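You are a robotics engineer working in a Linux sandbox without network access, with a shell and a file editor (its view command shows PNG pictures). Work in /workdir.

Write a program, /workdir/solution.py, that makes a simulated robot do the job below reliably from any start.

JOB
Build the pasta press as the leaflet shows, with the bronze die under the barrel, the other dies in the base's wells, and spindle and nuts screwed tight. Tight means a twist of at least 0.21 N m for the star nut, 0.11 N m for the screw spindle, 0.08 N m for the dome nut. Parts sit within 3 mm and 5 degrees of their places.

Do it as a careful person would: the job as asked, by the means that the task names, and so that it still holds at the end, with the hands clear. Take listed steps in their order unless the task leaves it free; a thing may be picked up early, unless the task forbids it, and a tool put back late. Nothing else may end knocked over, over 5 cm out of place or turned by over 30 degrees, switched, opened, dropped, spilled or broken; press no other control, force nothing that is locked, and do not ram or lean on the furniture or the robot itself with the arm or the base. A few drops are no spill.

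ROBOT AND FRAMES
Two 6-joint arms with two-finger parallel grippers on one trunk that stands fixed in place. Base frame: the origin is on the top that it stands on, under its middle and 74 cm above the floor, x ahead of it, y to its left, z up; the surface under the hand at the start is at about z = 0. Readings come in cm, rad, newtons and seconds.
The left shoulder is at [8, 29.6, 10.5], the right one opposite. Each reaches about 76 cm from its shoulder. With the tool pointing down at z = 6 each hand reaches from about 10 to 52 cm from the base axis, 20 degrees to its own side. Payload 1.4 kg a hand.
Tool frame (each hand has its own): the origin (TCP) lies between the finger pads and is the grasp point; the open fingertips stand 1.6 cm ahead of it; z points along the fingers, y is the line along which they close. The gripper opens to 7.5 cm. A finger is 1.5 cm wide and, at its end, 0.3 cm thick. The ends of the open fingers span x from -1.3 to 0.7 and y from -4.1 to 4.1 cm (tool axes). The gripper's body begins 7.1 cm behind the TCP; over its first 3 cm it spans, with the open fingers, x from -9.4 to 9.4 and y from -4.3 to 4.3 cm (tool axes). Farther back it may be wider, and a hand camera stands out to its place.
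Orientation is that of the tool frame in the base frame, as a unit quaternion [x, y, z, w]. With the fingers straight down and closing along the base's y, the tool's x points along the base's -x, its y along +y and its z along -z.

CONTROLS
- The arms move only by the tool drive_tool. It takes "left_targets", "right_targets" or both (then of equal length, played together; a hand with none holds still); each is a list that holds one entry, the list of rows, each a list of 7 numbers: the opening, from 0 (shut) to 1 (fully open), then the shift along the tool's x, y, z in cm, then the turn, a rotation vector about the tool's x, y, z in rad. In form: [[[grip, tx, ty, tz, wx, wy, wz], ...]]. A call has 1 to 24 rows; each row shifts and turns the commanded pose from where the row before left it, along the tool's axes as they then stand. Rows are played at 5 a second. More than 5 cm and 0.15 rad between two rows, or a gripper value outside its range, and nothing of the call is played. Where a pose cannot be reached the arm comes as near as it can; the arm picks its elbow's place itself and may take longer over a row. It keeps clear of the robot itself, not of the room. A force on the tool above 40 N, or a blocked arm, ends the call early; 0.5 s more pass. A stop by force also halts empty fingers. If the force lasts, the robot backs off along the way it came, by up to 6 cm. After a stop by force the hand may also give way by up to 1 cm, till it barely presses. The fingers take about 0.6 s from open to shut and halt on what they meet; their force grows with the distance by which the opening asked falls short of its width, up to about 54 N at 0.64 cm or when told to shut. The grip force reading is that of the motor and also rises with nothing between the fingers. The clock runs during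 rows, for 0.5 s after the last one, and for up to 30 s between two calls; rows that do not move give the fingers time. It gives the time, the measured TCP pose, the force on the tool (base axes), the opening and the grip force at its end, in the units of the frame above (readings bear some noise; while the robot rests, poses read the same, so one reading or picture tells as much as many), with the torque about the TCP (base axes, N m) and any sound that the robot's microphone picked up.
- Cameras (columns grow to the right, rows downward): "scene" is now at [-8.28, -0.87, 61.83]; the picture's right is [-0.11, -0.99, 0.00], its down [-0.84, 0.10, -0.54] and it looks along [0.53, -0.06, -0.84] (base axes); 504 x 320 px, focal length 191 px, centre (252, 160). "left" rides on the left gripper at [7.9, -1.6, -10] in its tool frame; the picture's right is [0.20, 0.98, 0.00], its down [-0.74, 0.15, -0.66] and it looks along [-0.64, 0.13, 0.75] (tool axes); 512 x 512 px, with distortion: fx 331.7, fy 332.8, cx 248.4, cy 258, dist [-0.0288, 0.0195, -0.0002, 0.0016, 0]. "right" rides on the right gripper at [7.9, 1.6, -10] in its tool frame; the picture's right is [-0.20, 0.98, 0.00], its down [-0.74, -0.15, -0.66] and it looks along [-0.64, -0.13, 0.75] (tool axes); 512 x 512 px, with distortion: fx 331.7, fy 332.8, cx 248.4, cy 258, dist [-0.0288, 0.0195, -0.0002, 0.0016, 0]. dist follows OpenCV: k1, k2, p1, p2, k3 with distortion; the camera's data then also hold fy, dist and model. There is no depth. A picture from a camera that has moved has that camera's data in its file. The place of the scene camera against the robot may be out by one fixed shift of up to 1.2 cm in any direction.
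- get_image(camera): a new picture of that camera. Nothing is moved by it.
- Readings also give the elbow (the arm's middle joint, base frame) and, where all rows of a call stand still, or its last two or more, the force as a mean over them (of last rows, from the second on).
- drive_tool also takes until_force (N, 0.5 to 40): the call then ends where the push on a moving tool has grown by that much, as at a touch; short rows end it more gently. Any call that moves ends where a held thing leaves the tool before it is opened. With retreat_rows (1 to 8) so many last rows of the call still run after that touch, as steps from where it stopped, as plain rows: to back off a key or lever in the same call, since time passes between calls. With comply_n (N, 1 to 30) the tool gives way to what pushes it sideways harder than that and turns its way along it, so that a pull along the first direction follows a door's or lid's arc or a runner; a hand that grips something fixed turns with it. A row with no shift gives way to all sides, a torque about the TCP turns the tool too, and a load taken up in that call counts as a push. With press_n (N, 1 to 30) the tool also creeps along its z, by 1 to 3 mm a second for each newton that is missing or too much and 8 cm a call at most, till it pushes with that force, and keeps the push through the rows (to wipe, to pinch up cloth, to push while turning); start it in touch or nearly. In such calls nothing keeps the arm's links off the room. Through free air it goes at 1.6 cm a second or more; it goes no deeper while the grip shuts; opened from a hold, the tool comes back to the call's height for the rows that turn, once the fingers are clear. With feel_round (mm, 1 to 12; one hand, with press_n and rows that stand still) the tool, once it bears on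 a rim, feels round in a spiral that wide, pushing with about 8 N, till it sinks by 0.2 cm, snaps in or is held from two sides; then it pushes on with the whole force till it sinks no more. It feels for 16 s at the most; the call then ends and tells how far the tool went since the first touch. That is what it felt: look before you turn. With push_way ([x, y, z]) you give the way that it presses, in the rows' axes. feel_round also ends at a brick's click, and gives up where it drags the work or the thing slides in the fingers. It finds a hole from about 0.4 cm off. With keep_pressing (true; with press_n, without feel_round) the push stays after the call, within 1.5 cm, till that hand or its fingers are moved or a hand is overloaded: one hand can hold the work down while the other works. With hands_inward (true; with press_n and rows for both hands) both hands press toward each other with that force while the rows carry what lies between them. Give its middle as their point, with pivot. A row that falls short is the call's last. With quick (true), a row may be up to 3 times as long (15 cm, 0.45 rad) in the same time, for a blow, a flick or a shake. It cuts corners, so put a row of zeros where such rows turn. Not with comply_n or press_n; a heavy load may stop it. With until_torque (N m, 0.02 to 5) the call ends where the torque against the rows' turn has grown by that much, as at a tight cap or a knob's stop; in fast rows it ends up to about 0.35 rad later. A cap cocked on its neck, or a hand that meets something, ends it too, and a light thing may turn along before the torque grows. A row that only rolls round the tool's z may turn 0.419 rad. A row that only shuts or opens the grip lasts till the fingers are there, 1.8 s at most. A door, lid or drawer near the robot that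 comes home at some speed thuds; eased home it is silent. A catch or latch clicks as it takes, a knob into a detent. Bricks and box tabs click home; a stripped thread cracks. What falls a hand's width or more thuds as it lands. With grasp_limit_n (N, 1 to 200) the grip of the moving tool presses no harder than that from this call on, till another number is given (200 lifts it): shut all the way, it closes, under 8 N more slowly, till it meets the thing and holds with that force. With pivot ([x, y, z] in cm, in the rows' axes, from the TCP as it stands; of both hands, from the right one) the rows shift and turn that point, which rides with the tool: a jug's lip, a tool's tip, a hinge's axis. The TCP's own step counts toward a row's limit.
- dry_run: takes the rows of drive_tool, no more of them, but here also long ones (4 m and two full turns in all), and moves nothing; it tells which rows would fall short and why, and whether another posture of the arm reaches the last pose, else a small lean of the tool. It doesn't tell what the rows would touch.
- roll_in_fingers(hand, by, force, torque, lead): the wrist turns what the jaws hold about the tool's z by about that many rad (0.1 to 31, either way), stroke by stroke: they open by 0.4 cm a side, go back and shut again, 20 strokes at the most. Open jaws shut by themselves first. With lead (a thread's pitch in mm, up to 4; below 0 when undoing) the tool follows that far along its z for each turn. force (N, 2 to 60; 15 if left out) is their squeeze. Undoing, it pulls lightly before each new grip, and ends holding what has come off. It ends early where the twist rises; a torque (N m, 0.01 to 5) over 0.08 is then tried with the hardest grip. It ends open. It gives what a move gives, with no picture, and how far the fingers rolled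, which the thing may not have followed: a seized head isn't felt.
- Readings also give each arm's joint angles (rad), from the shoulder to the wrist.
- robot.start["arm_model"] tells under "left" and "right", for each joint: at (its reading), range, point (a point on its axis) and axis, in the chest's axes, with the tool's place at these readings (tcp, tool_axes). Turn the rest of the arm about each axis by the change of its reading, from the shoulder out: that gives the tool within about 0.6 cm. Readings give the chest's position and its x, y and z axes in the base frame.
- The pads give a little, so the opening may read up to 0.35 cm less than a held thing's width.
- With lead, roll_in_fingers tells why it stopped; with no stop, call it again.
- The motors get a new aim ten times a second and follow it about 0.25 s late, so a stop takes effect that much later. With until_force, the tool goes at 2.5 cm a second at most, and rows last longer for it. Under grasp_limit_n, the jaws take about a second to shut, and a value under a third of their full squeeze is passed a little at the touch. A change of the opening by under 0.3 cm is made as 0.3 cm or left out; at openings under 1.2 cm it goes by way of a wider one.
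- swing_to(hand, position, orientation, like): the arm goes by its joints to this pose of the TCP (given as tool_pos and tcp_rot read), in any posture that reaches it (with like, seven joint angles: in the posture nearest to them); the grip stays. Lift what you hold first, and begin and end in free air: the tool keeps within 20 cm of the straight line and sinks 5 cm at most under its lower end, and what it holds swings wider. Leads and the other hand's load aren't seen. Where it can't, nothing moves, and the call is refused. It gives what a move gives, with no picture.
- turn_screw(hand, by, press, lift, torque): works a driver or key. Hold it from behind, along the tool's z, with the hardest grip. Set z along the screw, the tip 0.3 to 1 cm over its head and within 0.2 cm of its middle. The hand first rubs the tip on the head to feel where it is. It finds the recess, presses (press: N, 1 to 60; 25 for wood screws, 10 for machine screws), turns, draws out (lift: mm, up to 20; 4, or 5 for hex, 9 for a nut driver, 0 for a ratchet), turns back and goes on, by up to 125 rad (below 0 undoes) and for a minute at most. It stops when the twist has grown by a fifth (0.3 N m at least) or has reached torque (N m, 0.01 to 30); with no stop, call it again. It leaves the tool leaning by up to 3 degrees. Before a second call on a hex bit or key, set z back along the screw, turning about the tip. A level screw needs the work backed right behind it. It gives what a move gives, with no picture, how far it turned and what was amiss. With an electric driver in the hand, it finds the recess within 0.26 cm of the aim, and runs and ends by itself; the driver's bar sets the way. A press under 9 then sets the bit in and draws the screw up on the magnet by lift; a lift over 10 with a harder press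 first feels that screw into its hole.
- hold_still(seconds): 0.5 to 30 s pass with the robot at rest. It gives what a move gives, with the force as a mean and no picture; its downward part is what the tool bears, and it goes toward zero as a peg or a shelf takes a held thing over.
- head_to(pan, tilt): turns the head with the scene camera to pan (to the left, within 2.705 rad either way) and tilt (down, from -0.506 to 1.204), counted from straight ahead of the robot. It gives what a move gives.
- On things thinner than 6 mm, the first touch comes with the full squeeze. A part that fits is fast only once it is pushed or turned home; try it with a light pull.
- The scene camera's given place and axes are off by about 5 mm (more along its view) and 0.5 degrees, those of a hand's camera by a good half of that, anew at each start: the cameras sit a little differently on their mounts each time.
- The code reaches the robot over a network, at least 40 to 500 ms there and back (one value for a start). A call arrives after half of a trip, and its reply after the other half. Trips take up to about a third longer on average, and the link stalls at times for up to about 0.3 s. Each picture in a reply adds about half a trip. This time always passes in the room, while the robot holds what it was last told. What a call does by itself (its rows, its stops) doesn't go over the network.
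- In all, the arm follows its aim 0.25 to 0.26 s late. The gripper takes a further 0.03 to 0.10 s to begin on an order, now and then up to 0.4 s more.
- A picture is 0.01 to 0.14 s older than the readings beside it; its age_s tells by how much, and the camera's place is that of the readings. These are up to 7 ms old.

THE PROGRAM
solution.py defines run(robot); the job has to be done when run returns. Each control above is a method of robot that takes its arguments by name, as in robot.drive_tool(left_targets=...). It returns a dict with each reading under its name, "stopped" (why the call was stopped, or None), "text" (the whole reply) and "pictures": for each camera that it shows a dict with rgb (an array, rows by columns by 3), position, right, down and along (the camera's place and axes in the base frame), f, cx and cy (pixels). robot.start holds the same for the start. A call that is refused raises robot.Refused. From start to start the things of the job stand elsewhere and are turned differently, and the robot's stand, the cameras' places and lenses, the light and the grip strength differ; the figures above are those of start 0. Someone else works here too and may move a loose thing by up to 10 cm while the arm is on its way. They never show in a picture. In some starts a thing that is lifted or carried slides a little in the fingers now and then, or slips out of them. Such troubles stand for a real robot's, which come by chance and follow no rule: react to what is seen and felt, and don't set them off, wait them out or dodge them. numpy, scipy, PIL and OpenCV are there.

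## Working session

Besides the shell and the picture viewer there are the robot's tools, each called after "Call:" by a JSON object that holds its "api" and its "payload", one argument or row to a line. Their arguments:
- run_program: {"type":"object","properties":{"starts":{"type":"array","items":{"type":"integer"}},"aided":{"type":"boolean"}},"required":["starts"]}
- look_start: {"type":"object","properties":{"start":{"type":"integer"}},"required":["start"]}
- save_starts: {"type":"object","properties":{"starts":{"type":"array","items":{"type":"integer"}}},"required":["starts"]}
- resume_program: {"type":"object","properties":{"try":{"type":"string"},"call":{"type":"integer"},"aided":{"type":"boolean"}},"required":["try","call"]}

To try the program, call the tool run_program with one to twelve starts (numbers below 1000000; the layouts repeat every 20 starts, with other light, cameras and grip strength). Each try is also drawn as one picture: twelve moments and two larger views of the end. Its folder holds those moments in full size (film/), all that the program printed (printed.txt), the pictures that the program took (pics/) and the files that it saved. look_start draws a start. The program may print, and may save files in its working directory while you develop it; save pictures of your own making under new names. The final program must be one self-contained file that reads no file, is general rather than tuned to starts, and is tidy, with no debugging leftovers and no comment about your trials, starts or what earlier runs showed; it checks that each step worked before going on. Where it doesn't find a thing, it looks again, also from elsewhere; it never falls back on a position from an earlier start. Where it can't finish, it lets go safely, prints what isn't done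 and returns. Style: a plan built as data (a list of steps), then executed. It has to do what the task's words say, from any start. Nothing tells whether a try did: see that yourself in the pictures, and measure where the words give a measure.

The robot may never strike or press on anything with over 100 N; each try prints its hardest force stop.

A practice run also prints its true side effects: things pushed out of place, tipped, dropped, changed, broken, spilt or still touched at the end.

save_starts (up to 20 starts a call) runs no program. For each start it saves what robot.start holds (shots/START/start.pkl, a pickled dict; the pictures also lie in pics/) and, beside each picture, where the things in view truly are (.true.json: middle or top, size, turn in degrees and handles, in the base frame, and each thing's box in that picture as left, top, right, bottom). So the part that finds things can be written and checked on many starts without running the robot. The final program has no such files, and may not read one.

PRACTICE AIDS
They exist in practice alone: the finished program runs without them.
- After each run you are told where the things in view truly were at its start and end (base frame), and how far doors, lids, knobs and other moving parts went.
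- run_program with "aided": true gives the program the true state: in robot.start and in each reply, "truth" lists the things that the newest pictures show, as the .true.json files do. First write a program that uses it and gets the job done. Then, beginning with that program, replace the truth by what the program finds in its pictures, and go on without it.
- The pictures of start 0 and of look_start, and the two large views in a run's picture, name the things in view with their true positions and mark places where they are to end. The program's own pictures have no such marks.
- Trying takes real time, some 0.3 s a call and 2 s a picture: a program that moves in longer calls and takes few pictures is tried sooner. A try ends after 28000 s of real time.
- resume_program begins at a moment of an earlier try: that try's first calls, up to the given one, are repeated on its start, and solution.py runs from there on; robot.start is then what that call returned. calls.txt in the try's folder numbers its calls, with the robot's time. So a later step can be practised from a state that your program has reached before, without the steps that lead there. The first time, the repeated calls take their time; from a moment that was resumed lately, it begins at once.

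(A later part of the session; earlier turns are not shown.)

```bash
cd /workdir && cat src/50_arm.py src/60_world.py
```

```text
# ---------------------------------------------------------------- an arm

SIDES = {'left': -1, 'right': 1}
JOINT_LOW = np.array([-2.583, -1.536, 0.4, -1.536, 0.035, -2.059])
JOINT_HIGH = np.array([3.019, 2.059, 3.054, 1.536, 3.107, 2.059])
UPPER_ARM, FOREARM, WRIST, HAND = 26.4, np.array([24.5, 0, 6]), 7.4, np.array([4.4, 0, 16.63])
FULL_WIDTH = 7.5

LAG = np.array([6.8, 7.7, 5.0, 10.2, 11.0, 10.9]) * 1e-3    # by which friction holds a joint behind its command
LOAD_LAG = np.array([0, 0.57, 0.36, 0.87, 1.8, 0]) * 1e-3   # the same, for each cm of the hand's lever on the joint
DROOP = np.array([0, 0.12, 0.15, -0.15, 0.7, 0]) * 1e-3     # by which a joint yields, for each cm of that lever
BACKLASH = np.array([2.8, 0.8, 0.3, 0.2, 1.5, 0.8]) * 1e-3  # by which a link trails its motor
SAG = np.array([0, 5, 6, 2, 0, 0]) * 1e-3
OFFSET_SPREAD = np.array([12, 10, 10, 25, 30, 25]) * 1e-3
DRIFT_SPREAD = np.full(6, 4e-3)                       # the part of the offsets that changes with posture


def cut_block(near, far):
    return np.array([[[[x, y, z] for x in (front, back)] for y in (0, thick)] for z, front, back, thick in (near, far)])


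# Cuts through a finger: z along the tool, x of its front and back, and its thickness.
FINGER_CUTS = ((1.55, 0.68, -0.7, 0.3), (-1.5, 0.85, -2.8, 0.65), (-4.4, 0.87, -4.9, 1.9),
               (-5.8, 0.9, -9.0, 2.6), (-7.1, 0.9, -9.4, 2.6))
FINGER_BLOCKS = [cut_block(a, b) for a, b in zip(FINGER_CUTS, FINGER_CUTS[1:])]
RAIL_BLOCK = cut_block((-5.9, 0.9, -9.2, 8.6), (-9.3, 0.5, -9.2, 8.6)) - [0, 4.3, 0]
FINGER_PLANES = [np.unique(ConvexHull(b.reshape(-1, 3)).equations.round(6), axis=0) for b in FINGER_BLOCKS]
RAIL_PLANES = np.unique(ConvexHull(RAIL_BLOCK.reshape(-1, 3)).equations.round(6), axis=0)
FINGER_POINTS = np.concatenate([lattice(b, step) for b, step in zip(FINGER_BLOCKS, (0.8, 1.2, 1.5, 1.5))])
RAIL_POINTS = lattice(RAIL_BLOCK, 1.3)
# The right hand's motor, camera stalk and camera, as balls (x, y, z, radius); the left hand mirrors it.
HAND_BALLS = np.array([[-4.4, 0, z, 3.0] for z in (-10, -12, -14, -16.5)] + [[-8.5, 0, -11, 1.8]]
                      + [[x, 0.12 * (x + 4.4), -11.5, 0.9] for x in np.arange(-1, 8, 1.2)] + [[8.7, 1.7, -10.9, 1.8]])
# Balls that hold the open fingers and their rail, to keep the two hands apart.
COARSE_BALLS = np.array([[x, y, -6.5, 3.6] for x in (-1.8, -6.5) for y in (-3.4, 3.4)]
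                        + [[x, s * 4.2, z, r] for s in BOTH for x, z, r in ((-1.5, -2.5, 2.4), (-0.3, 0.3, 1.5))])
# Balls along the links: weights of the shoulder, elbow, wrist, heel and the heel's axis, then the radius.
LINK_BALLS = np.array([[1 - t, t, 0, 0, 0, 4.0] for t in np.linspace(0, 1, 8)]
                      + [[0, 1 - t, t, 0, 0, 4.2] for t in np.linspace(0, 1, 9)]
                      + [[0, 0, 0.5, 0.5, 0, 3.6], [0, 0, 0, 1, 0, 3.6], [0, 0, 0, 1, 5, 3.4], [0, 0, 0, 1, 7, 3.4]])
ALLOWANCE = 0.04  # for the arm's errors, per cm from the grasp point
# The edges of the open fingers that the hand's own camera sees, for the near and the far finger.
FINGER_EDGES = {1: ((0.28, 0.67, 2.1), (-0.76, -2.58, -4.16)), -1: ((0.29, 0.6, 2.03), (-0.56, -2.86, -5.21))}


def chain(side, q):
    """The tool's pose, and a point on and the direction of each joint's axis."""
    turn = rz(side * q[0])
    foot = np.array([6, -30 * side, 10.5])
    shoulder = foot + 2 * turn[:, 0]
    elbow = shoulder + UPPER_ARM * (turn @ ry(q[1]))[:, 2]
    wrist = elbow + turn @ ry(q[1] + q[2] - np.pi / 2) @ FOREARM
    link = turn @ ry(q[1] + q[2] + q[3] - np.pi)
    heel = wrist - WRIST * link[:, 2]
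    R = link @ rx(-side * (q[4] - np.pi / 2)) @ rz(-side * q[5]) @ DOWN
    axes = np.array([[0, 0, side], turn[:, 1], turn[:, 1], turn[:, 1], -side * link[:, 0], side * R[:, 2]])
    return pose(R, heel + R @ HAND), np.array([foot, shoulder, elbow, wrist, heel, heel]), axes


def joints_for(side, T):
    """The joint angles that give a tool pose, or None if it lies too far away."""
    x, y, z = T[:3, 3] - T[:3, :3] @ HAND - [6, -30 * side, 10.5]
    turn = np.arctan2(y, x)
    M = rz(-turn) @ T[:3, :3] @ DOWN
    pitch = np.arctan2(M[0, 2], M[2, 2])
    r, z = np.hypot(x, y) - 2 + WRIST * np.sin(pitch), z + WRIST * np.cos(pitch)
    forearm = norm(FOREARM)
    cosine = (r * r + z * z - UPPER_ARM ** 2 - forearm ** 2) / (2 * UPPER_ARM * forearm)
    if abs(cosine) > 1:
        return None
    bend = np.arccos(cosine)
    shoulder = np.arctan2(r, z) - np.arctan2(forearm * np.sin(bend), UPPER_ARM + forearm * cosine)
    elbow = bend + np.arctan2(FOREARM[2], FOREARM[0])
    return np.array([side * turn, shoulder, elbow, pitch + np.pi - shoulder - elbow,
                     side * np.arcsin(np.clip(M[1, 2], -1, 1)) + np.pi / 2, -side * np.arctan2(M[1, 0], M[1, 1])])


def friction(side, q):
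    """How far each joint stays behind a moving command, and how far weight pulls it off."""
    T, points, axes = chain(side, q)
    levers = (np.cross(apply(T, [-4.4, 0, -11]) - points, [0, 0, -1]) * axes).sum(1)
    levers[1] = (levers[1] + UPPER_ARM * np.sin(q[1])) / 2
    return LAG + LOAD_LAG * np.abs(levers), DROOP * levers


def leeway(q):
    """How far the joints are from their limits."""
    return -1.0 if q is None else min((q - JOINT_LOW).min(), (JOINT_HIGH - q).min())


def sweep(change):
    """About how far a change of the joints moves the arm's fastest point."""
    return norm(change * [55, 55, 45, 32, 26, 14])


def carry(T, balls):
    return np.column_stack([apply(T, balls[:, :3]), balls[:, 3]])


def between(a, b):
    """The least distance between two sets of balls."""
    return (cdist(a[:, :3], b[:, :3]) - a[:, 3:] - b[:, 3]).min()


class Body(namedtuple('Body', 'links coarse fine')):
    def gaps(self, obstacles):
        """The room from the table and from each obstacle, up to 4 cm."""
        links = obstacles.gaps(self.links[4:]).min(1)
        hand = obstacles.gaps(self.coarse).min(1)
        close = hand < 3
        hand[close] = obstacles.gaps(self.fine, close).min(1)
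        table = min((balls[:, 2] - balls[:, 3]).min() for balls in (self.links[4:], self.fine))
        return np.append(table, np.minimum(links, hand)).clip(max=4)

    def apart(self, other):
        return between(np.vstack(self[:2]), np.vstack(other[:2]))

    @property
    def elbow_room(self):
        """The room between the hand and its own upper arm."""
        return between(self.links[:7], np.vstack([self.links[len(LINK_BALLS):], self.coarse])) + 1


def behind(planes, points, eye, grow):
    """Which points a convex block hides from an eye."""
    depth = -(points @ planes[:, :3].T + planes[:, 3] - grow)
    rate = (eye - points) @ planes[:, :3].T + 1e-12
    enter = np.where(rate < 0, depth / rate, 0).max(1)
    return np.maximum(enter, 0) < np.where(rate > 0, depth / rate, 1).min(1)


class Arm:
    """An arm: its state as read, its true pose as believed, and its moves."""

    def __init__(self, robot, belief, name):
        self.robot, self.belief, self.name, self.side = robot, belief, name, SIDES[name]
        self.foot = shift(6, -30 * self.side, 10.5)
        self.mount = Frame(belief, None, self.foot @ pose(ry(-0.01), (0, 0, -0.25)), [0.5, 0.3, 0.25, 0.006, 0.008, 0.003])
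        self.offsets, self.drift = Offsets(belief, OFFSET_SPREAD), Offsets(belief, DRIFT_SPREAD)
        self.command = self.read_pose(robot.start)
        self.q = joints_for(self.side, self.command)
        self.goal = self.q.copy()
        self.heading = np.zeros(6)  # -1 to 1: the way that each joint moved last
        self.trim = np.zeros(6)     # added to the commands
        self.adrift = False
        self.width, self.grip, self.load = robot.start[name + '_grip_width'], 1.0, None
        self.force = self.torque = np.zeros(3)
        self.rest = joints_for(self.side, aim((22, -42 * self.side, 26), -30 * self.side, 40))
        self.calibrations = 0
        self.lens = inv(self.command) @ camera_pose(robot.start['pictures'][name])
        self.camera = Frame(belief, self, self.lens, [0.3, 0.3, 0.3, 0.005, 0.005, 0.005])

    # The model.

    def read_pose(self, reply):
        return pose(Rotation.from_quat(reply[self.name + '_tcp_rot']).as_matrix(), reply[self.name + '_tool_pos'])

    def note_pose(self, T):
        q = joints_for(self.side, T)
        keep = np.exp(-norm(q - self.q) / 0.8)
        self.drift.values = keep * self.drift.values
        self.belief.loosen(self.drift.slot, DRIFT_SPREAD * np.sqrt(1 - keep ** 2), keep)
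        self.q = q

    def note(self, reply):
        self.note_pose(self.read_pose(reply))
        self.width = reply[self.name + '_grip_width']
        self.force, self.torque = reply[self.name + '_force'], reply[self.name + '_wrist_torque']

    @property
    def error(self):
        return self.offsets.values + self.drift.values + SAG - BACKLASH * self.heading

    def chain(self, q):
        T, points, axes = chain(self.side, q + self.error)
        move = self.mount.relative @ inv(self.foot)
        return move @ T, apply(move, points), axes @ move[:3, :3].T

    @property
    def pose(self):
        return self.chain(self.q)[0]

    def jacobian(self, point):
        _, points, axes = self.chain(self.q)
        J = self.mount.jacobian(point)
        J[:, self.offsets.slot] = J[:, self.drift.slot] = np.hstack([np.cross(axes, point - points), axes]).T
        return J

    def solve(self, T):
        """The joint readings at which the tool truly has this pose, or None."""
        q = joints_for(self.side, self.foot @ inv(self.mount.relative) @ T)
        q = None if q is None else q - self.error
        return q if leeway(q) > 0.02 else None

    def reach(self, T):
        q = self.solve(T)
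        if q is None:
            raise Trouble(f'the {self.name} arm cannot reach that far')
        return q

    def finger_edges(self):
        lines = []
        for near, (thickness, back) in FINGER_EDGES.items():
            def at(x, y, z):
                return x, (y + self.width / 2) * near * self.side, z
            outer = [at(x, y, z) for x, y, z in zip((0.65, 0.85, 0.85), thickness, (1.46, -1.48, -4.9))]
            inner = [at(0.65, 0, 1.46)] + [at(x, 0, z) for x, z in zip(back, (1.46, -1.48, -4.9))]
            path = outer[::-1] + inner
            lines += [Solid('line', *p, *q) for p, q in zip(path, path[1:])]
        return lines

    def link_balls(self, q):
        """The tool's pose, and balls for the upper arm, the forearm, the wrist and the hand's motor and camera."""
        T, points, axes = self.chain(q)
        links = LINK_BALLS[:, :5] @ np.vstack([points[1:5], -self.side * axes[4]])
        return T, np.vstack([np.column_stack([links, LINK_BALLS[:, 5]]), carry(T, HAND_BALLS * [1, self.side, 1, 1])])

    def body(self, q, width, loaded=True):
        """Balls round the arm and its load, and fine ones for the fingers and the load alone."""
        T, links = self.link_balls(q)
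        coarse, fine = [COARSE_BALLS], [(FINGER_POINTS + [0, width / 2, 0]) * [1, s, 1] for s in BOTH] + [RAIL_POINTS]
        if self.load and loaded:
            fine.append(apply(self.load.relative, self.load.kind.skin))
            coarse.append(np.insert(fine[-1][::3], 3, 1.0, 1))
        fine = np.vstack(fine)
        links[:, 3] += np.minimum(ALLOWANCE * norm(links[:, :3] - T[:3, 3]), 1.0)
        return Body(links, carry(T, np.vstack(coarse)), carry(T, np.column_stack([fine, ALLOWANCE * norm(fine)])))

    def hides(self, points, eye, q=None, width=None, grow=0.08):
        """Which points the arm hides from an eye."""
        T, balls = self.link_balls(self.q if q is None else q)
        local, seen_from = apply(inv(T), points), apply(inv(T), eye)
        hidden = behind(RAIL_PLANES, local, seen_from, 2 * grow)
        half = [0, (self.width if width is None else width) / 2, 0]
        for s in BOTH:
            for planes in FINGER_PLANES:
                hidden |= behind(planes, local * [1, s, 1] - half, seen_from * [1, s, 1] - half, grow)
        if norm(seen_from - self.lens[:3, 3]) < 3:
            balls = balls[:len(LINK_BALLS) - 7]
        way, to_balls = points - eye, balls[:, :3] - eye
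        part = np.clip(way @ to_balls.T / (way ** 2).sum(1)[:, None], 0, 1)
        return hidden | (norm(part[..., None] * way[:, None] - to_balls) < balls[:, 3]).any(1)

    # The moves.

    def lead(self, q):
        """The command that brings the joints to these readings."""
        lag, droop = friction(self.side, q)
        return q + self.heading * lag - droop + self.trim

    def row(self, T):
        """The row that takes the command to a pose, rounded as the robot plays it."""
        step = twist(inv(self.command) @ T)
        step = np.append(step[:3].round(2), step[3:].round(4))
        self.command = self.command @ pose(Rotation.from_rotvec(step[3:]).as_matrix(), step[:3])
        return [float(self.grip)] + step.tolist()

    def follow(self, path, grips=None, **options):
        """Moves through joint readings, about one a row, each command leading by what friction holds back."""
        rows, at = [], joints_for(self.side, self.command)
        for q, self.grip in zip(path, grips or [self.grip] * len(path)):
            self.heading = np.clip(self.heading + (q - self.goal) / 0.001, -1, 1)
            self.goal = q
            lead = np.clip(self.lead(q), JOINT_LOW + 0.002, JOINT_HIGH - 0.002)
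            step = twist(inv(self.command) @ chain(self.side, lead)[0])
            count = max(norm(step[:3]) / 4.6, norm(step[3:]) / (0.3 if options.get('quick') else 0.14))
            rows += [self.row(chain(self.side, part)[0]) for part in np.linspace(at, lead, int(count) + 2)[1:]]
            at = lead
        for first in range(0, len(rows), 24):
            reply = self.robot.drive_tool(**{self.name + '_targets': [rows[first:first + 24]]}, **options)
            self.note(reply)
            if reply['stopped'] or any('out of reach' in key for key in reply):
                self.command, self.goal = self.read_pose(reply), self.q.copy()
                self.heading, self.trim, self.adrift = np.zeros(6), np.zeros(6), True
                raise Halted(f"the {self.name} arm {reply['stopped'] or 'fell short'}")
        return reply

    def realign(self):
        """Sets the command anew, which a stop has left known only roughly."""
        T = chain(self.side, self.lead(self.goal))[0]
        position, orientation = T[:3, 3].round(2), Rotation.from_matrix(T[:3, :3]).as_quat().round(4)
        self.note(self.robot.swing_to(hand=self.name, position=position.tolist(), orientation=orientation.tolist(),
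                                      like=np.insert(self.goal, 2, 0).tolist()))
        self.command, self.adrift = pose(Rotation.from_quat(orientation).as_matrix(), position), False

    def set_width(self, width):
        return self.follow([self.goal] * 2, [width / FULL_WIDTH] * 2)

    def paced(self, waypoints, pace=lambda q: 2.0):
        """Readings along straight lines in joint space, at most pace(q) apart, easing into ends and corners."""
< truncated lines 293-461 >
...big thing that fits badly, may also have moved by its slack.
        """
        ray = thing.middle - view.eye
        noise = np.diag([0.02, 0.02, 0.02, 0.004, 0.004, 0.004]) ** 2
        noise[:3, :3] += np.outer(ray, ray) * 0.006 ** 2
        shape, hidden = thing.kind.lines or thing.kind.shape, self.cover(view.eye, [thing])
        trial = self.trial(view, thing, shape, thing.middle, noise, hidden)
        doubted = trial.fit.share < (CLEAR if suspect else 0.5 * (thing.parent is None and trial.fit.count > 80))
        if doubted and trial.fit.count >= 20:
            slack = self.slack(thing)
            moved = lever(thing.pose, thing.middle) @ slack
            wide = self.trial(view, thing, shape, thing.middle, noise + moved @ moved.T, hidden)
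            if wide.fit.share > max(trial.fit.share + 0.07, 0.5) and wide.fit.count > 0.7 * trial.fit.count:
                log('   slack', thing.name, trial.fit.share, wide.fit.share)  # DEBUG
                thing.loosen(slack)
                trial = wide
        self.believe(view, trial)
        return trial.fit.share if trial.fit.count >= (12 if view.camera is self.head else 20) else None

    def study(self, view, things, suspect=None):
        """Observes things, the biggest first and the suspect last; tells the shares by thing."""
        things = sorted(things, key=lambda thing: (thing is suspect, thing.name == 'leaflet', -thing.kind.radius))
        return {thing: self.observe(view, thing, thing is suspect) for thing in things}

    # Finding.

    def free_cells(self):
        return self.obstacles().gaps(np.insert(CELLS + [0, 0, 0.5], 3, 0, 1)).min(0) > 0.3

    def vacant(self, place):
        """Whether no known thing stands at a place, or has its bore there."""
        return (self.obstacles().gaps(np.array([[*place, 0.5, 1.2]])).min() > 0
                and all(norm(thing.pose[:2, 3] - place) > 2.5 for thing in self.things))

    def open_cells(self, view):
        """Which cells of the table a view shows, with no known thing on them."""
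        shown = self.free_cells() & view.covers(view.project(CELLS))
        shown[shown] = ~self.cover(view.eye, [])(CELLS[shown] + [0, 0, 0.7])
        return shown

    def forget(self, thing):
        """Gives a thing up for lost. From afar, it is not believed to be at the same place again."""
        log('forget', thing.name)  # DEBUG
        thing.lost = True
        if thing.name not in BULKY:
            self.mirages.append((thing.name, thing.pose[:2, 3]))

    def review(self, view):
        """Checks all things against a view, and searches it for the missing ones."""
        afar = view.camera is self.head
        for thing, share in self.study(view, self.things).items():
            checked = thing.parent is None and thing.name != 'leaflet' and (afar or thing.name not in BULKY)
            if checked and share is not None and share < (SEEN if afar else GONE):
                self.forget(thing)
        for thing in self.missing:
            if thing.parent and not afar and (self.observe(view, thing, suspect=True) or 0) > FOUND:
                thing.lost = False
        for size in sorted({thing.kind.size for thing in self.missing}, reverse=True):
            self.find(view, [thing for thing in self.missing if thing.kind.size == size], FOUND_AFAR if afar else FOUND)
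        self.enclose()

    def find(self, view, things, least):
        """Searches the open table for things that might be taken for each other."""
        cells = CELLS[self.open_cells(view)]
        kinds = {thing.name: thing for thing in things if len(cells) > 8}
        options = [option for thing in kinds.values() for option in self.options(view, thing, cells)]
        for merit, name, T in sorted(options, key=lambda option: -option[0]):
            log('      option', name, merit, T[:2, 3], yaw_of(T))  # DEBUG
            thing = next((thing for thing in things if thing.name == name and thing.lost), None)
            mirage = view.camera is self.head and any(seen == name and norm(T[:2, 3] - place) < 1.5
                                                      for seen, place in self.mirages)
            if thing and merit > least and not mirage and self.vacant(T[:2, 3]):
                log('found', name, merit, T[:2, 3], yaw_of(T))  # DEBUG
                thing.put(None, T, standing(thing.kind, 1.0))
                thing.lost = False
                self.observe(view, thing)

    def options(self, view, thing, cells):
        """Merit, name and pose for some places where a view may show a thing, with all that it bears."""
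        kind, hidden = thing.kind, self.cover(view.eye, [])
        shape = list(kind.lines or kind.shape)
        for load in self.inventory:
            if load.root is thing and not load.lost:
                x, y, z = (inv(thing.pose) @ load.pose)[:3, 3]
                shape += [s._replace(x=s.x + x, y=s.y + y, z0=s.z0 + z, z1=s.z1 + z) for s in load.kind.shape]
        step = CELL / (4 if kind.radius < 6 else 2 if kind.radius < 20 else 1)
        spread = np.eye(6)[:, [0, 1, 5]] * [step, step, step / kind.radius * (kind.fold > 0)]
        for T, cost in islice(sightings(view, kind, shape, cells, step), 5):
            fit = Match(view, shape, T, spread, T[:3, 3], hidden).best()
            if fit.count >= 12:
                T = nudge(T, spread @ fit.z, T[:3, 3])
                core = apply(T, kind.core)
                unseen = hidden(core) | ~view.covers(view.project(core)) & (thing.name != 'leaflet')
                yield fit.share - cost - 0.5 * unseen.mean(), thing.name, T

    def enclose(self):
        """Widens the fence ahead of the robot, which keeps the arms near the things and so off the room's walls."""
        for arm in self.arms:
            self.bounds = np.maximum(self.bounds, (arm.body(arm.rest, FULL_WIDTH).links[:, :3] @ AHEAD.T).max(0) + 8)
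        for thing in self.things:
            if thing.parent is None and thing.name != 'leaflet':
                self.bounds = np.maximum(self.bounds, (apply(thing.pose, thing.kind.skin) @ AHEAD.T).max(0) + 12)

    def doubt(self, thing, other):
        """The standard deviations of a thing's pose against another's."""
        jacobian = thing.jacobian(thing.pose[:3, 3]) - other.jacobian(thing.pose[:3, 3])
        return np.sqrt(np.diag(jacobian @ self.belief.covariance @ jacobian.T))

    def cover(self, eye, spared, arms=None):
        """A test of which points the arms, and all things but the spared ones, hide from an eye."""
        blocks = [(inv(thing.pose), thing.kind, thing.middle) for thing in self.things if thing not in spared]

        def hidden(points):
            result = np.any([hides(s, points, eye) for s in STAND], 0)
            for arm in self.arms if arms is None else arms:
                result |= arm.hides(points, eye)
            ways = points - eye
            for to_local, kind, middle in blocks:
                part = np.clip(ways @ (middle - eye) / (ways ** 2).sum(1), 0, 1)
                close = norm(eye + part[:, None] * ways - middle) < np.hypot(kind.radius, kind.height / 2)
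                if close.any():
                    local, seen_from = apply(to_local, points[close]), apply(to_local, eye)
                    result[close] |= np.any([hides(s, local, seen_from) for s in kind.shape if s.form != 'mark'], 0)
            return result
        return hidden

    # Keeping clear.

    def obstacles(self, spared=()):
        """The robot's fixed parts, the fence, and all things that are neither held nor spared."""
        placed = [(thing.pose, thing.kind.shape) for thing in self.things
                  if thing not in spared and thing.parent not in self.arms] + [(np.eye(4), STAND)]
        placed += [(upright(yaw=np.arctan2(y, x)), [box(20, 200, 0, 200, x=bound + 20)])
                   for (x, y, _), bound in zip(AHEAD, self.bounds) if bound]
        return Obstacles([(T, s) for T, shape in placed for s in shape if s.form != 'mark'])

    def apart(self, arm, q, other_q):
        """The room between the two arms."""
        return arm.body(q, FULL_WIDTH).apart(self.other(arm).body(other_q, FULL_WIDTH))

    def travel(self, arm, goal, width=None):
        """Moves an arm to joint readings by a free way, the slower the less room there is.

        Once the hand is out in the open, its fingers go to width.
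        """
        obstacles, other = self.obstacles(), self.other(arm).body(self.other(arm).q, FULL_WIDTH)

        def room_for(opening):
            def room(q):
                body = arm.body(q, opening)
                return min(body.gaps(obstacles).min(), body.apart(other), body.elbow_room)
            return room

        tight, room = room_for(arm.width), room_for(width or arm.width)
        way_out, way_in = self.exit(arm, arm.goal, tight), self.exit(arm, goal, room)
        if room(way_out[-1]) < ROOMY - 0.3:
            way_out += self.exit(arm, way_out[-1], room)
        waypoints = self.route(arm, way_out[-1], way_in[-1], room)
        arm.trim = np.zeros(6)
        if arm.adrift:
            arm.follow(arm.paced(way_out, lambda q: 1.0))
            arm.realign()
            way_out = way_out[-1:]
        path = arm.paced(way_out[1:] + waypoints + way_in[-2::-1], lambda q: np.clip(0.6 + 1.5 * tight(q), 0.8, 5.5))
        out = np.argmin(sweep(path - way_out[-1]))
        arm.follow(path, [arm.grip] * out + [width / FULL_WIDTH if width else arm.grip] * (len(path) - out))
        miss = twist(inv(arm.chain(goal)[0]) @ arm.pose)  # DEBUG
        log('   travel', arm.name, miss)  # DEBUG

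    def exit(self, arm, q, room):
        """The best straight way from joint readings, upward or backward, to where there is room."""
        T, first, best = arm.chain(q)[0], room(q), (-np.inf, [q])
        for up, back, lean in ((1, 0, 0), (0, 1, 0), (0.6, 0.6, 0), (1, 0, 0.03), (-0.3, 1.1, 0), (0.3, 0.8, -0.03)):
            way, gaps = [q], [first]
            while gaps[-1] < ROOMY and len(way) < 16 and gaps[-1] > min(first, 0.6) - 0.25:
                size = len(way)
                step = arm.solve(shift(z=up * size) @ T @ pose(ry(lean * size), (0, 0, -back * size)))
                if step is None:
                    break
                way.append(step)
                gaps.append(room(step))
            merit = 3 * min(gaps) + min(gaps[-1], ROOMY) - 0.06 * len(way)
            best = max(best, (merit, way), key=lambda option: option[0])
        return best[1]

    def route(self, arm, start, goal, room):
        """The waypoints after start, from a roadmap whose edges are checked as they are needed."""
        margin = min(ROOMY - 0.3, room(start) - 0.15, room(goal) - 0.15)

        def free(a, b):
            length, done = sweep(b - a), 0.0
            while done < length:
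                spare = room(a + (b - a) * done / length) - margin
                if spare < 0:
                    return False
                done += max(spare, 1.0)
            return True

        if margin > -0.3 and free(start, goal):
            return [goal]
        nodes, checked = [start, goal], {}
        for _ in range(5 if margin > -0.3 else 0):
            nodes += [q for q in self.samples(arm, start, goal) if q is not None and room(q) > margin + 0.5]
            lengths = sweep(np.array(nodes)[:, None] - nodes) + 6
            for (i, j), is_free in checked.items():
                lengths[i, j] = lengths[j, i] = lengths[i, j] * is_free
            for _ in range(60):
                before, path = dijkstra(lengths, indices=1, return_predecessors=True)[1], [0]
                while before[path[-1]] >= 0:
                    path.append(before[path[-1]])
                if path[-1] != 1:
                    break
                for i, j in zip(path, path[1:]):
                    if (i, j) not in checked:
                        checked[i, j] = free(nodes[i], nodes[j])
                    if not checked[i, j]:
                        lengths[i, j] = lengths[j, i] = 0
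                        break
                else:
                    return [nodes[i] for i in path[1:]]
        raise Blocked(f'no free way for the {arm.name} arm')

    def samples(self, arm, start, goal):
        """Joint readings above and behind both ends of a way, and round about between them."""
        for q in (start, goal):
            T = arm.chain(q)[0]
            for size in (4, 8, 13, 20):
                up, back = self.random.uniform(0, size, 2)
                yield arm.solve(shift(z=up) @ T @ pose(ry(self.random.uniform(0, 0.035 * size)), (0, 0, -back)))
                near = q + self.random.normal([0, -1, 0, -1, 0, 0], 1) * 0.015 * size
                yield near if leeway(near) > 0.05 else None
        for _ in range(14):
            q = self.random.dirichlet([1, 1, 0.6]) @ np.array([start, goal, arm.rest])
            q += self.random.normal([0, -0.2, 0, -0.15, 0, 0], 0.22)
            yield q if leeway(q) > 0.05 else None

    # Choosing where to look from.

    def viewpoints(self, arm, point, ranges):
        """Joint readings and camera places that put a point in the free part of a hand's picture."""
        lens, (x, y, _) = arm.camera.relative, point - arm.foot[:3, 3]
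        for azimuth, tilt, roll, range_ in self.random.uniform([-120, -15, -1.25, ranges[0]], [120, 70, 1.25, ranges[1]],
                                                               (2500, 4)):
            R = aim(ORIGIN, np.degrees(np.arctan2(y, x)) + azimuth, tilt)[:3, :3] @ rz(roll ** 3)
            eye = point - range_ * R @ lens[:3, :3] @ RAY
            q = arm.solve(pose(R, eye - R @ lens[:3, 3]))
            if leeway(q) > 0.08 and eye[2] > point[2]:
                yield q, eye

    def vantage(self, arm, points, ranges, merit, spared=(), busy=(), blocked=None):
        """The joint readings from which a hand sees points best, by merit(eye).

        It keeps clear of the other arm at all readings in busy; blocked(eye) tells what that arm will hide.
        """
        options = [(merit(eye) * np.exp(-sweep(q - arm.goal) / 600), q, eye)
                   for q, eye in self.viewpoints(arm, points.mean(0), ranges)]
        obstacles, best, best_q = self.obstacles(), 0.0, None
        others = [self.other(arm).body(q, FULL_WIDTH) for q in busy]
        for worth, q, eye in sorted(options, key=lambda option: -option[0]):
            if worth <= best:
                break
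            body = arm.body(q, FULL_WIDTH)
            if min([body.elbow_room, body.gaps(obstacles).min()] + [body.apart(other) for other in others]) > 2:
                hidden = self.cover(eye, spared, [])(points) | arm.hides(points, eye, q)
                worth *= 1 - (hidden | (blocked(eye) if blocked else False)).mean()
                if worth > best:
                    best, best_q = worth, q
        if best_q is None:
            raise Blocked(f'no place for the {arm.name} hand to look from')
        return best_q
```

```bash
cd /workdir && sed -n 288,352p src/50_arm.py && sed -n 1,112p src/60_world.py
```

```text
    def set_width(self, width):
        return self.follow([self.goal] * 2, [width / FULL_WIDTH] * 2)

    def paced(self, waypoints, pace=lambda q: 2.0):
        """Readings along straight lines in joint space, at most pace(q) apart, easing into ends and corners."""
        corners = [self.goal]
        for q in waypoints:
            corners += list(np.linspace(corners[-1], q, int(sweep(q - corners[-1]) / 1.5) + 2)[1:])
        corners = np.array(corners)[np.append(True, sweep(np.diff(corners, axis=0)) > 1e-6)]
        if len(corners) < 3:
            return corners[-1:]
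        steps = sweep(np.diff(corners, axis=0))
        bends = sweep(np.diff(np.diff(corners, axis=0) / steps[:, None], axis=0))
        speeds = [0.4] + [min(pace(q), 1.5 / (bend + 0.1)) for q, bend in zip(corners[1:], bends)] + [0.4]
        marks = np.append(0, np.cumsum(steps))
        speeds = np.sqrt((np.square(speeds) + 2.0 * np.abs(marks[:, None] - marks)).min(1))
        times = np.append(0, np.cumsum(2 * steps / (speeds[1:] + speeds[:-1])))
        rows = np.linspace(0, times[-1], int(times[-1]) + 2)[1:]
        return np.column_stack([np.interp(rows, times, joint) for joint in corners.T])

    def line(self, T, step=1.0):
        """Joint readings along the straight line from the goal to a tool pose."""
        start = self.chain(self.goal)[0]
        move = twist(inv(start) @ T)
        count = int(max(norm(move[:3]), 20 * norm(move[3:])) / step) + 1
        return [self.reach(start @ pose(Rotation.from_rotvec(move[3:] * t).as_matrix(), move[:3] * t))
                for t in np.linspace(0, 1, count + 1)[1:]]

    def slide(self, T, step=1.0, **options):
        """Moves the tool along a straight line, step cm a row."""
        path = self.line(T, step)
        return self.follow(path + path[-1:], **options)

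    def move(self, x=0.0, y=0.0, z=0.0, step=1.0, **options):
        """Shifts the goal along the world's axes."""
        return self.slide(shift(x, y, z) @ self.chain(self.goal)[0], step, **options)

    def approach(self, T, tolerance):
        """Comes to a pose with every joint moving as it must to go on downward.

        Friction then holds each joint back alike each time, so that what is missed can be trimmed away.
        """
        q, onward = self.reach(T), self.reach(shift(z=-0.5) @ T)
        heading = np.where(onward >= q, 1.0, -1.0)
        back = (onward - q) * 0.6 + 0.9 * heading * friction(self.side, q)[0]
        q = q + BACKLASH * (heading - self.heading)
        for gain in (0.75, 0.5, 0.4):
            self.follow([q - back * share for share in (1, 1, 1, 0.7, 0.45, 0.25, 0.1, 0, 0)])
            self.trim = self.trim + gain * (q - self.q)
            miss = self.pose[:3, 3] - T[:3, 3]
            log('   approach', 10 * miss)  # DEBUG
            if norm(miss / tolerance) < 1:
                break

    def wiggle(self, radius):
        """Circles round the goal, out to a radius and back."""
        T = self.chain(self.goal)[0]
        sizes = radius * np.sin(np.linspace(0.3, np.pi, 22))
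        self.follow([self.reach(shift(*size * way) @ T) for size, way in zip(sizes, np.tile(ring(7), (4, 1)))])

    def rise(self):
        """Lifts the hand straight out of whatever stands round it, leaning it as the height demands."""
        T, _, axes = chain(self.side, self.goal)
        self.follow(self.paced([joints_for(self.side, nudge(T, np.append([0, 0, lift], -lean * axes[1]), T[:3, 3]))
                                for lift, lean in ((3, 0.09), (9, 0.45), (12, 0.62))]))


# ---------------------------------------------------------------- the table as the robot knows it

# Shares of a thing's edges that show in a picture.
GONE = 0.3         # below this it has left its place
SEEN = 0.42        # above this it is at its place
FOUND = 0.58       # above this it counts as found where a hand searches for it
FOUND_AFAR = 0.67  # the same for the head
CLEAR = 0.75       # above this no better fit is sought

ROOMY = 1.6   # the room that an arm keeps on its way
ORIGIN = np.zeros(3)
RAY = np.array([0, -0.26, 0.966])  # in a hand camera's axes: the middle of what the fingers leave free
PAD = shift(z=0.9)                 # the middle of what the fingers hold, in the tool's frame
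SLIDE = np.array([0.4, 0.03, 0.4, 0.01, 0.1, 0.01])  # how far a part may slide in the fingers, about the pad
GRID = np.array([[(x, y, 0.0) for y in np.arange(-72, 73, CELL)] for x in np.arange(-2, 80, CELL)])
CELLS = GRID.reshape(-1, 3)
AHEAD = ring(24)[np.arange(-4, 5)]  # the ways in which the fence closes the table off
BULKY = ('base', 'rack', 'leaflet')  # no hand searches while one of these is unknown

Trial = namedtuple('Trial', 'jacobian spread fit')


class World:
    """The arms and the things: looking at them, and finding ways between them."""

    def __init__(self, robot):
        self.robot, self.belief = robot, Belief()
        self.arms = [Arm(robot, self.belief, name) for name in SIDES]
        self.head, self.gaze = Frame(self.belief, None, np.eye(4), np.zeros(6)), None
        self.bounds, self.mirages = np.zeros(len(AHEAD)), []
        self.random = np.random.default_rng(0)
        self.inventory = [Thing(self.belief, name) for name in ON_TABLE]
        for name, *place in RACK:
            thing = Thing(self.belief, name)
            thing.put(self.the('rack'), shift(*place), standing(thing.kind, 0.05))
            thing.lost = False
            self.inventory.append(thing)

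    def other(self, arm):
        return self.arms[arm is self.arms[0]]

    def the(self, name):
        return next(thing for thing in self.inventory if thing.name == name)

    @property
    def things(self):
        """The things whose places are known."""
        return [thing for thing in self.inventory if not (thing.lost or thing.root.lost)]

    @property
    def missing(self):
        return [thing for thing in self.inventory if thing.lost]

    def near(self, point, radius):
        return [thing for thing in self.things if norm(thing.middle[:2] - point[:2]) < radius + thing.kind.radius]

    # Looking.

    def look(self, arm):
        """A view from a hand. Its open fingers tell where the camera sits on it."""
        picture = self.robot.get_image(camera=arm.name)['pictures'][arm.name]
        arm.note_pose(camera_pose(picture) @ inv(arm.lens))
        view = View(picture, arm.camera)
        if arm.width > FULL_WIDTH - 0.1 and arm.calibrations < 6:
            noise = np.diag([0.05, 0.05, 0.05, 0.004, 0.004, 0.004]) ** 2
            trial = self.trial(view, arm, arm.finger_edges(), arm.pose[:3, 3], noise,
                               lambda points: np.zeros(len(points), bool))
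            arm.calibrations += self.believe(view, trial)
        return view

    def look_down(self, gaze):
        """A view from the head at a pan and a tilt."""
        if gaze != self.gaze:
            self.robot.head_to(pan=gaze[0], tilt=gaze[1])
        picture = self.robot.get_image(camera='scene')['pictures']['scene']
        if gaze != self.gaze:
            self.head.put(None, camera_pose(picture), [0.6, 0.6, 0.8, 0.008, 0.008, 0.008])
        self.gaze = gaze
        return View(picture, self.head)

    def trial(self, view, frame, shape, pivot, noise, hidden):
        """The best fit of a shape to a view that the belief allows."""
        jacobian = frame.jacobian(pivot) - view.camera.jacobian(pivot)
        spread = self.belief.spread(jacobian, noise)
        fit = Match(view, shape, frame.pose, spread, pivot, hidden).best()
        return Trial(jacobian, spread, fit._replace(share=0.0) if fit.count and fit.z @ fit.z > 40 else fit)

    def believe(self, view, trial):
        """Corrects the belief by a fit, if enough of the shape showed."""
        if trial.fit.count < 20 or trial.fit.share <= SEEN:
            return False
        self.belief.update(*trial)
        view.pose = view.camera.pose
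        return True

    def slack(self, thing):
        """How a thing may have moved unnoticed: in the fingers, on the table or on another thing."""
        if thing.parent in self.arms:
            return lever(inv(thing.relative) @ PAD, ORIGIN) @ np.diag(SLIDE)
        if thing.parent is None:
            return standing(thing.kind, 0.6, 0.08, 0)
        return np.diag([0.25, 0.25, 0.4, 0.05, 0.05, 0.05])

    def observe(self, view, thing, suspect=False):
        """Fits a thing to a view; tells what share of its edges showed, or None if it is out of sight.

        A suspect, and a big thing that fits badly, may also have moved by its slack.
        """
        ray = thing.middle - view.eye
        noise = np.diag([0.02, 0.02, 0.02, 0.004, 0.004, 0.004]) ** 2
```

```bash
cd /workdir && cat src/70_planner.py src/75_scout.py
```

```text
# ---------------------------------------------------------------- choosing grasps

# hold is the tool's pose in the thing's frame; turn is the thing's turn at the place where it goes,
# and swing is how far it can be screwed in from there.
Grasp = namedtuple('Grasp', 'cost arm hold turn swing')
# A stroke turns a thing clockwise, by size, from the turn start.
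Stroke = namedtuple('Stroke', 'arm hold start size')
TURNING = 0.9  # the room beside a thing for each finger, as the hand swings back round it
RUN_UP, OVERRUN = 0.06, 0.04  # by which a hand may swing past the start and the end of a stroke
TURNS = np.radians(np.arange(0, 360, 10))


def hold_for(kind, tilt, grip):
    height = kind.tips + 0.65 * np.cos(np.radians(tilt)) + 0.68 * np.sin(np.radians(tilt))
    return aim((*grip[:2], height), grip[2], tilt) @ inv(PAD)


def lift_for(thing):
    """How far above its grasp a hand first comes to a thing."""
    return 2.0 if thing.root.name == 'base' else max(5.0, thing.kind.height - thing.kind.tips + 1.5)


def opening(kind, room):
    return min(FULL_WIDTH, kind.width + 2 * room)


class Planner:
    """Finds the arm and the grasp by which a thing gets from where it is to a place."""

    def __init__(self, world):
        self.world = world

    def strain(self, arm, tool, heights, width, obstacles, limit=np.inf):
        """How awkward a tool pose is at these heights above it; infinite if it cannot be had."""
        readings = [arm.solve(shift(z=height) @ tool) for height in heights]
        least = min(leeway(q) for q in readings)
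        if least < 0.06:
            return np.inf
        cost = np.exp(-least / 0.1) + 0.25 * (readings[0][4] - np.pi / 2) ** 2 + 0.05 * readings[0][5] ** 2
        crowding = 0.0
        for q in readings:
            if cost + crowding >= limit:
                return np.inf
            body = arm.body(q, width, loaded=False)
            gaps = body.gaps(obstacles)
            if gaps.min() < 0.03 or body.elbow_room < 0.5:
                return np.inf
            crowding = max(crowding, 1.2 * np.exp(-gaps[1:] / 0.45).sum())
        return cost + crowding

    def best_turn(self, arm, place, hold, turns, heights, width, obstacles):
        """The least strain of a hold over some turns of a place about its own axis, and that turn."""
        best = (np.inf, 0.0)
        for turn in turns:
            tool = place @ upright(yaw=turn) @ hold
            best = min(best, (self.strain(arm, tool, heights, width, obstacles, best[0]), turn))
        return best

    def swing(self, arm, place, hold, heights, width, obstacles):
        """The widest range of turns through which a hold can screw a thing: its start and its size."""
        turns = np.radians(np.arange(0, 360, 6))
        free = [self.strain(arm, place @ upright(yaw=turn) @ hold, heights, width, obstacles, 2.4) < 2.4
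                for turn in turns]
        runs = [(np.roll(free, -k - 1)[::-1].tolist() + [False]).index(False) for k in range(len(turns))]
        return turns[np.argmax(runs)] - RUN_UP, (max(runs) - 1) * turns[1] - RUN_UP - OVERRUN

    def stroke(self, thing, place, heights, at_hand):
        """The best way to screw a thing that stands on its thread, if need be with the arm that is not at hand."""
        kind, obstacles, strokes = thing.kind, self.world.obstacles([thing]), []
        for arm in self.world.arms:
            for tilt in (40, 50, 60, 30, 70):
                hold = hold_for(kind, tilt, kind.grips[0])
                strokes.append(Stroke(arm, hold, *self.swing(arm, place, hold, heights, opening(kind, TURNING), obstacles)))
        best = max(strokes, key=lambda stroke: min(stroke.size, 2.1) + 0.25 * (stroke.arm is at_hand))
        if best.size < 0.3:
            raise Trouble(f'no hand can turn the {thing.name}')
        return best

    def direct(self, thing, source, place, heights, screwed=False):
        """The best grasp that takes a thing at source and lowers it to place from these heights, or None."""
        kind, obstacles = thing.kind, self.world.obstacles([thing])
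        turns = TURNS[::len(TURNS) // kind.fold] if kind.fold else TURNS
        best, size = Grasp(np.inf, None, None, None, None), 0.0
        off_table = shift(z=max(0.12 - kind.tips - source[2, 3], 0))
        for rank, tilt in enumerate(kind.tilts):
            for arm in self.world.arms:
                for grip in kind.grips:
                    hold = off_table @ hold_for(kind, tilt, grip)
                    cost = 0.12 * rank + 0.6 * abs(grip[1]) * (kind.width > 3)
                    if cost < best.cost:
                        strain, taken = self.best_turn(arm, source, hold, turns, (0, lift_for(thing)),
                                                       opening(kind, 0.8), obstacles)
                        cost += strain
                    if cost >= best.cost:
                        continue
                    if screwed:
                        put, size = self.swing(arm, place, hold, heights, opening(kind, 0.4), obstacles)
                        cost += 1.5 / size if size > 0.6 else np.inf
                    else:
                        strain, put = self.best_turn(arm, place, hold, turns if kind.fold == 2 else TURNS, heights,
                                                     opening(kind, 0.4), obstacles)
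                        cost += strain
                    if cost < best.cost:
                        best = Grasp(cost, arm, upright(yaw=taken) @ hold, put - taken, size)
        return best if best.arm else None

    def free_spots(self, thing):
        """Places on the table, in front of and beside the press, with room round them; the best first."""
        base, obstacles = self.world.the('base').pose, self.world.obstacles([thing])
        spots = apply(base, [(x, y, 0) for x in range(-24, 5, 4) for y in range(-30, 31, 4)])
        room = obstacles.gaps(np.insert(spots + [0, 0, 0.5], 3, thing.kind.radius, 1)).min(0)
        worth = np.minimum(room, 7) - 0.3 * norm(spots - [24, 0, 0])
        return [spots[k] for k in np.argsort(-worth) if room[k] > 1.5]

    def staged(self, thing, place, heights, screwed):
        """A grasp that puts a thing down where another one can take it on to place, and that spot."""
        best, least = (None, None), np.inf
        for spot in self.free_spots(thing)[:14]:
            for yaw in TURNS[:18:3] if thing.kind.fold == 2 else [0.0]:
                stage = upright(*spot, yaw)
                second = self.direct(thing, stage, place, heights, screwed)
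                first = second and second.cost < least and self.direct(thing, thing.pose, stage, (0, 5))
                if first and first.cost + second.cost < least:
                    best, least = (first, stage), first.cost + second.cost
            if least < 3:
                break
        return best

    def choose(self, step, things, place):
        """One of these things, a grasp, and the spot on the table by way of which it has to go, if any."""
        plans = [(thing, self.direct(thing, thing.pose, place, step.heights, step.pitch > 0), None) for thing in things]
        if not any(grasp for _, grasp, _ in plans):
            plans = [(thing, *self.staged(thing, place, step.heights, step.pitch > 0)) for thing in things
                     if thing.kind.stands and thing.root.name != 'base']
        if not any(grasp for _, grasp, _ in plans):
            raise Trouble(f'no hand can bring the {step.part} to its place' if things else f'the {step.part} is missing')
        return min((plan for plan in plans if plan[1]), key=lambda plan: plan[1].cost)

    def spot_for(self, arm):
        """A pose on the table to which a hand can bring what it holds."""
        thing, obstacles = arm.load, self.world.obstacles()
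        for spot in self.free_spots(thing):
            strain, turn = self.best_turn(arm, shift(*spot), inv(thing.relative), TURNS, (0.6, 3),
                                          opening(thing.kind, 0.4), obstacles)
            if strain < 2.4:
                return upright(*spot, turn)
        raise Trouble(f'no place to put the {thing.name} down')


# ---------------------------------------------------------------- getting about and finding things

GAZES = ((0.0, 1.03), (0.45, 0.95), (-0.45, 0.95), (0.0, 0.8))  # pans and tilts of the head
SEARCH_VIEWS = 12


class Scout:
    """Brings the arms from place to place and keeps track of the things."""

    def __init__(self, robot):
        self.world = World(robot)

    def park(self, arm):
        if sweep(arm.goal - arm.rest) > 1:
            self.world.travel(arm, arm.rest)

    def park_both(self):
        first, second = self.world.arms
        with suppress(Blocked):  # the second may be in its way
            self.park(first)
        self.park(second)
        self.park(first)

    def go(self, arm, goal, busy=(), width=None):
        """Brings an arm to joint readings; the other arm makes way for them, and for those in busy."""
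        world, other = self.world, self.world.other(arm)
        try:
            if any(world.apart(arm, q, other.q) < ROOMY for q in [goal, *busy]):
                self.park(other)
            world.travel(arm, goal, width)
        except Blocked:
            log('blocked')  # DEBUG
            self.park_both()
            world.travel(arm, goal, width)

    def glance(self, arms, thing):
        """Looks at a thing and its neighbours from these hands; tells the best share of each that is in sight."""
        world, shares = self.world, {}
        for arm in arms:
            for other, share in world.study(world.look(arm), world.near(thing.middle, 9), thing).items():
                if share is not None:
                    shares[other] = max(share, shares.get(other, 0))
        return shares

    def inspect(self, arms, thing):
        """A glance that makes sure that the thing, and what stands on the table round it, are at their places."""
        for other, share in self.glance(arms, thing).items():
            if share < (SEEN if other is thing else GONE * (other.parent is None)) and other.name != 'leaflet':
                if other.name not in BULKY and other.parent not in self.world.arms:
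                    self.world.forget(other)
                raise Trouble(f'the {other.name} is not where it should be')

    def overview(self):
        """Parks the arms and goes over the table with the head. Tells which cells it has seen."""
        world, seen = self.world, False
        self.park_both()
        for gaze in GAZES:
            view = world.look_down(gaze)
            world.review(view)
            seen = seen | world.open_cells(view)
            if not any(world.the(name).lost for name in BULKY):
                break
        if world.the('base').lost or world.the('rack').lost:
            raise Trouble('the base or the rack is nowhere to be seen')
        return seen

    def peer(self, point, arms):
        """Goes over the table round a point with the first of these hands that can. Tells which cells it has seen."""
        world, points = self.world, point + np.vstack([7 * ring(8), ORIGIN])
        for arm in arms:
            try:
                goal = world.vantage(arm, points, (24, 42), lambda eye: (eye - point)[2] / norm(eye - point) ** 1.5,
                                     [thing for thing in world.near(point, 0) if thing.name != 'leaflet'], [world.other(arm).q])
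                self.go(arm, goal)
            except Blocked:
                continue
            view = world.look(arm)
            world.review(view)
            return world.open_cells(view)
        return False

    def search(self):
        """Looks for all that is missing: where it was last, then where it has been looked for least."""
        world = self.world
        hope = np.where(self.overview(), 0.1, 1.0) * np.exp(-(norm(CELLS - world.the('base').middle) / 45) ** 2)
        clues = [thing for thing in world.missing if thing.pose[:2, 3].any()]
        for thing in clues:
            hope *= 1 + 30 * np.exp(-(norm(CELLS - thing.middle) / 14) ** 2)
        for _ in range(SEARCH_VIEWS):
            if all(thing.name == 'leaflet' for thing in world.missing):
                return
            hope *= world.free_cells()
            likeliest = np.argmax(cv2.GaussianBlur(hope.reshape(GRID.shape[:2]), (0, 0), 3).ravel() * (hope > 0))
            point = clues.pop().middle if clues else CELLS[likeliest]
            log('search', [thing.name for thing in world.missing], point)  # DEBUG
            seen = self.peer(point, sorted(world.arms, key=lambda arm: norm(arm.foot[:3, 3] - point)))
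            hope *= np.where(seen, 0.1, 1.0) * np.where(norm(CELLS - point) < 7, 0.3, 1.0)

    def survey(self):
        """Finds the things. Looking at some of them from each hand also tells the errors of that arm."""
        world = self.world
        for arm in world.arms:
            arm.rise()
        self.overview()
        for arm in world.arms:
            things = [thing for thing in world.things if thing.parent is None and thing.name != 'leaflet']
            base = world.the('base').pose[:3, 3]
            outermost = min(things, key=lambda thing: arm.side * thing.middle[1]).pose[:3, 3]
            for point in np.linspace(outermost, base, 3):
                self.peer(point, [arm])
            self.park(arm)
        if world.missing:
            self.search()
```

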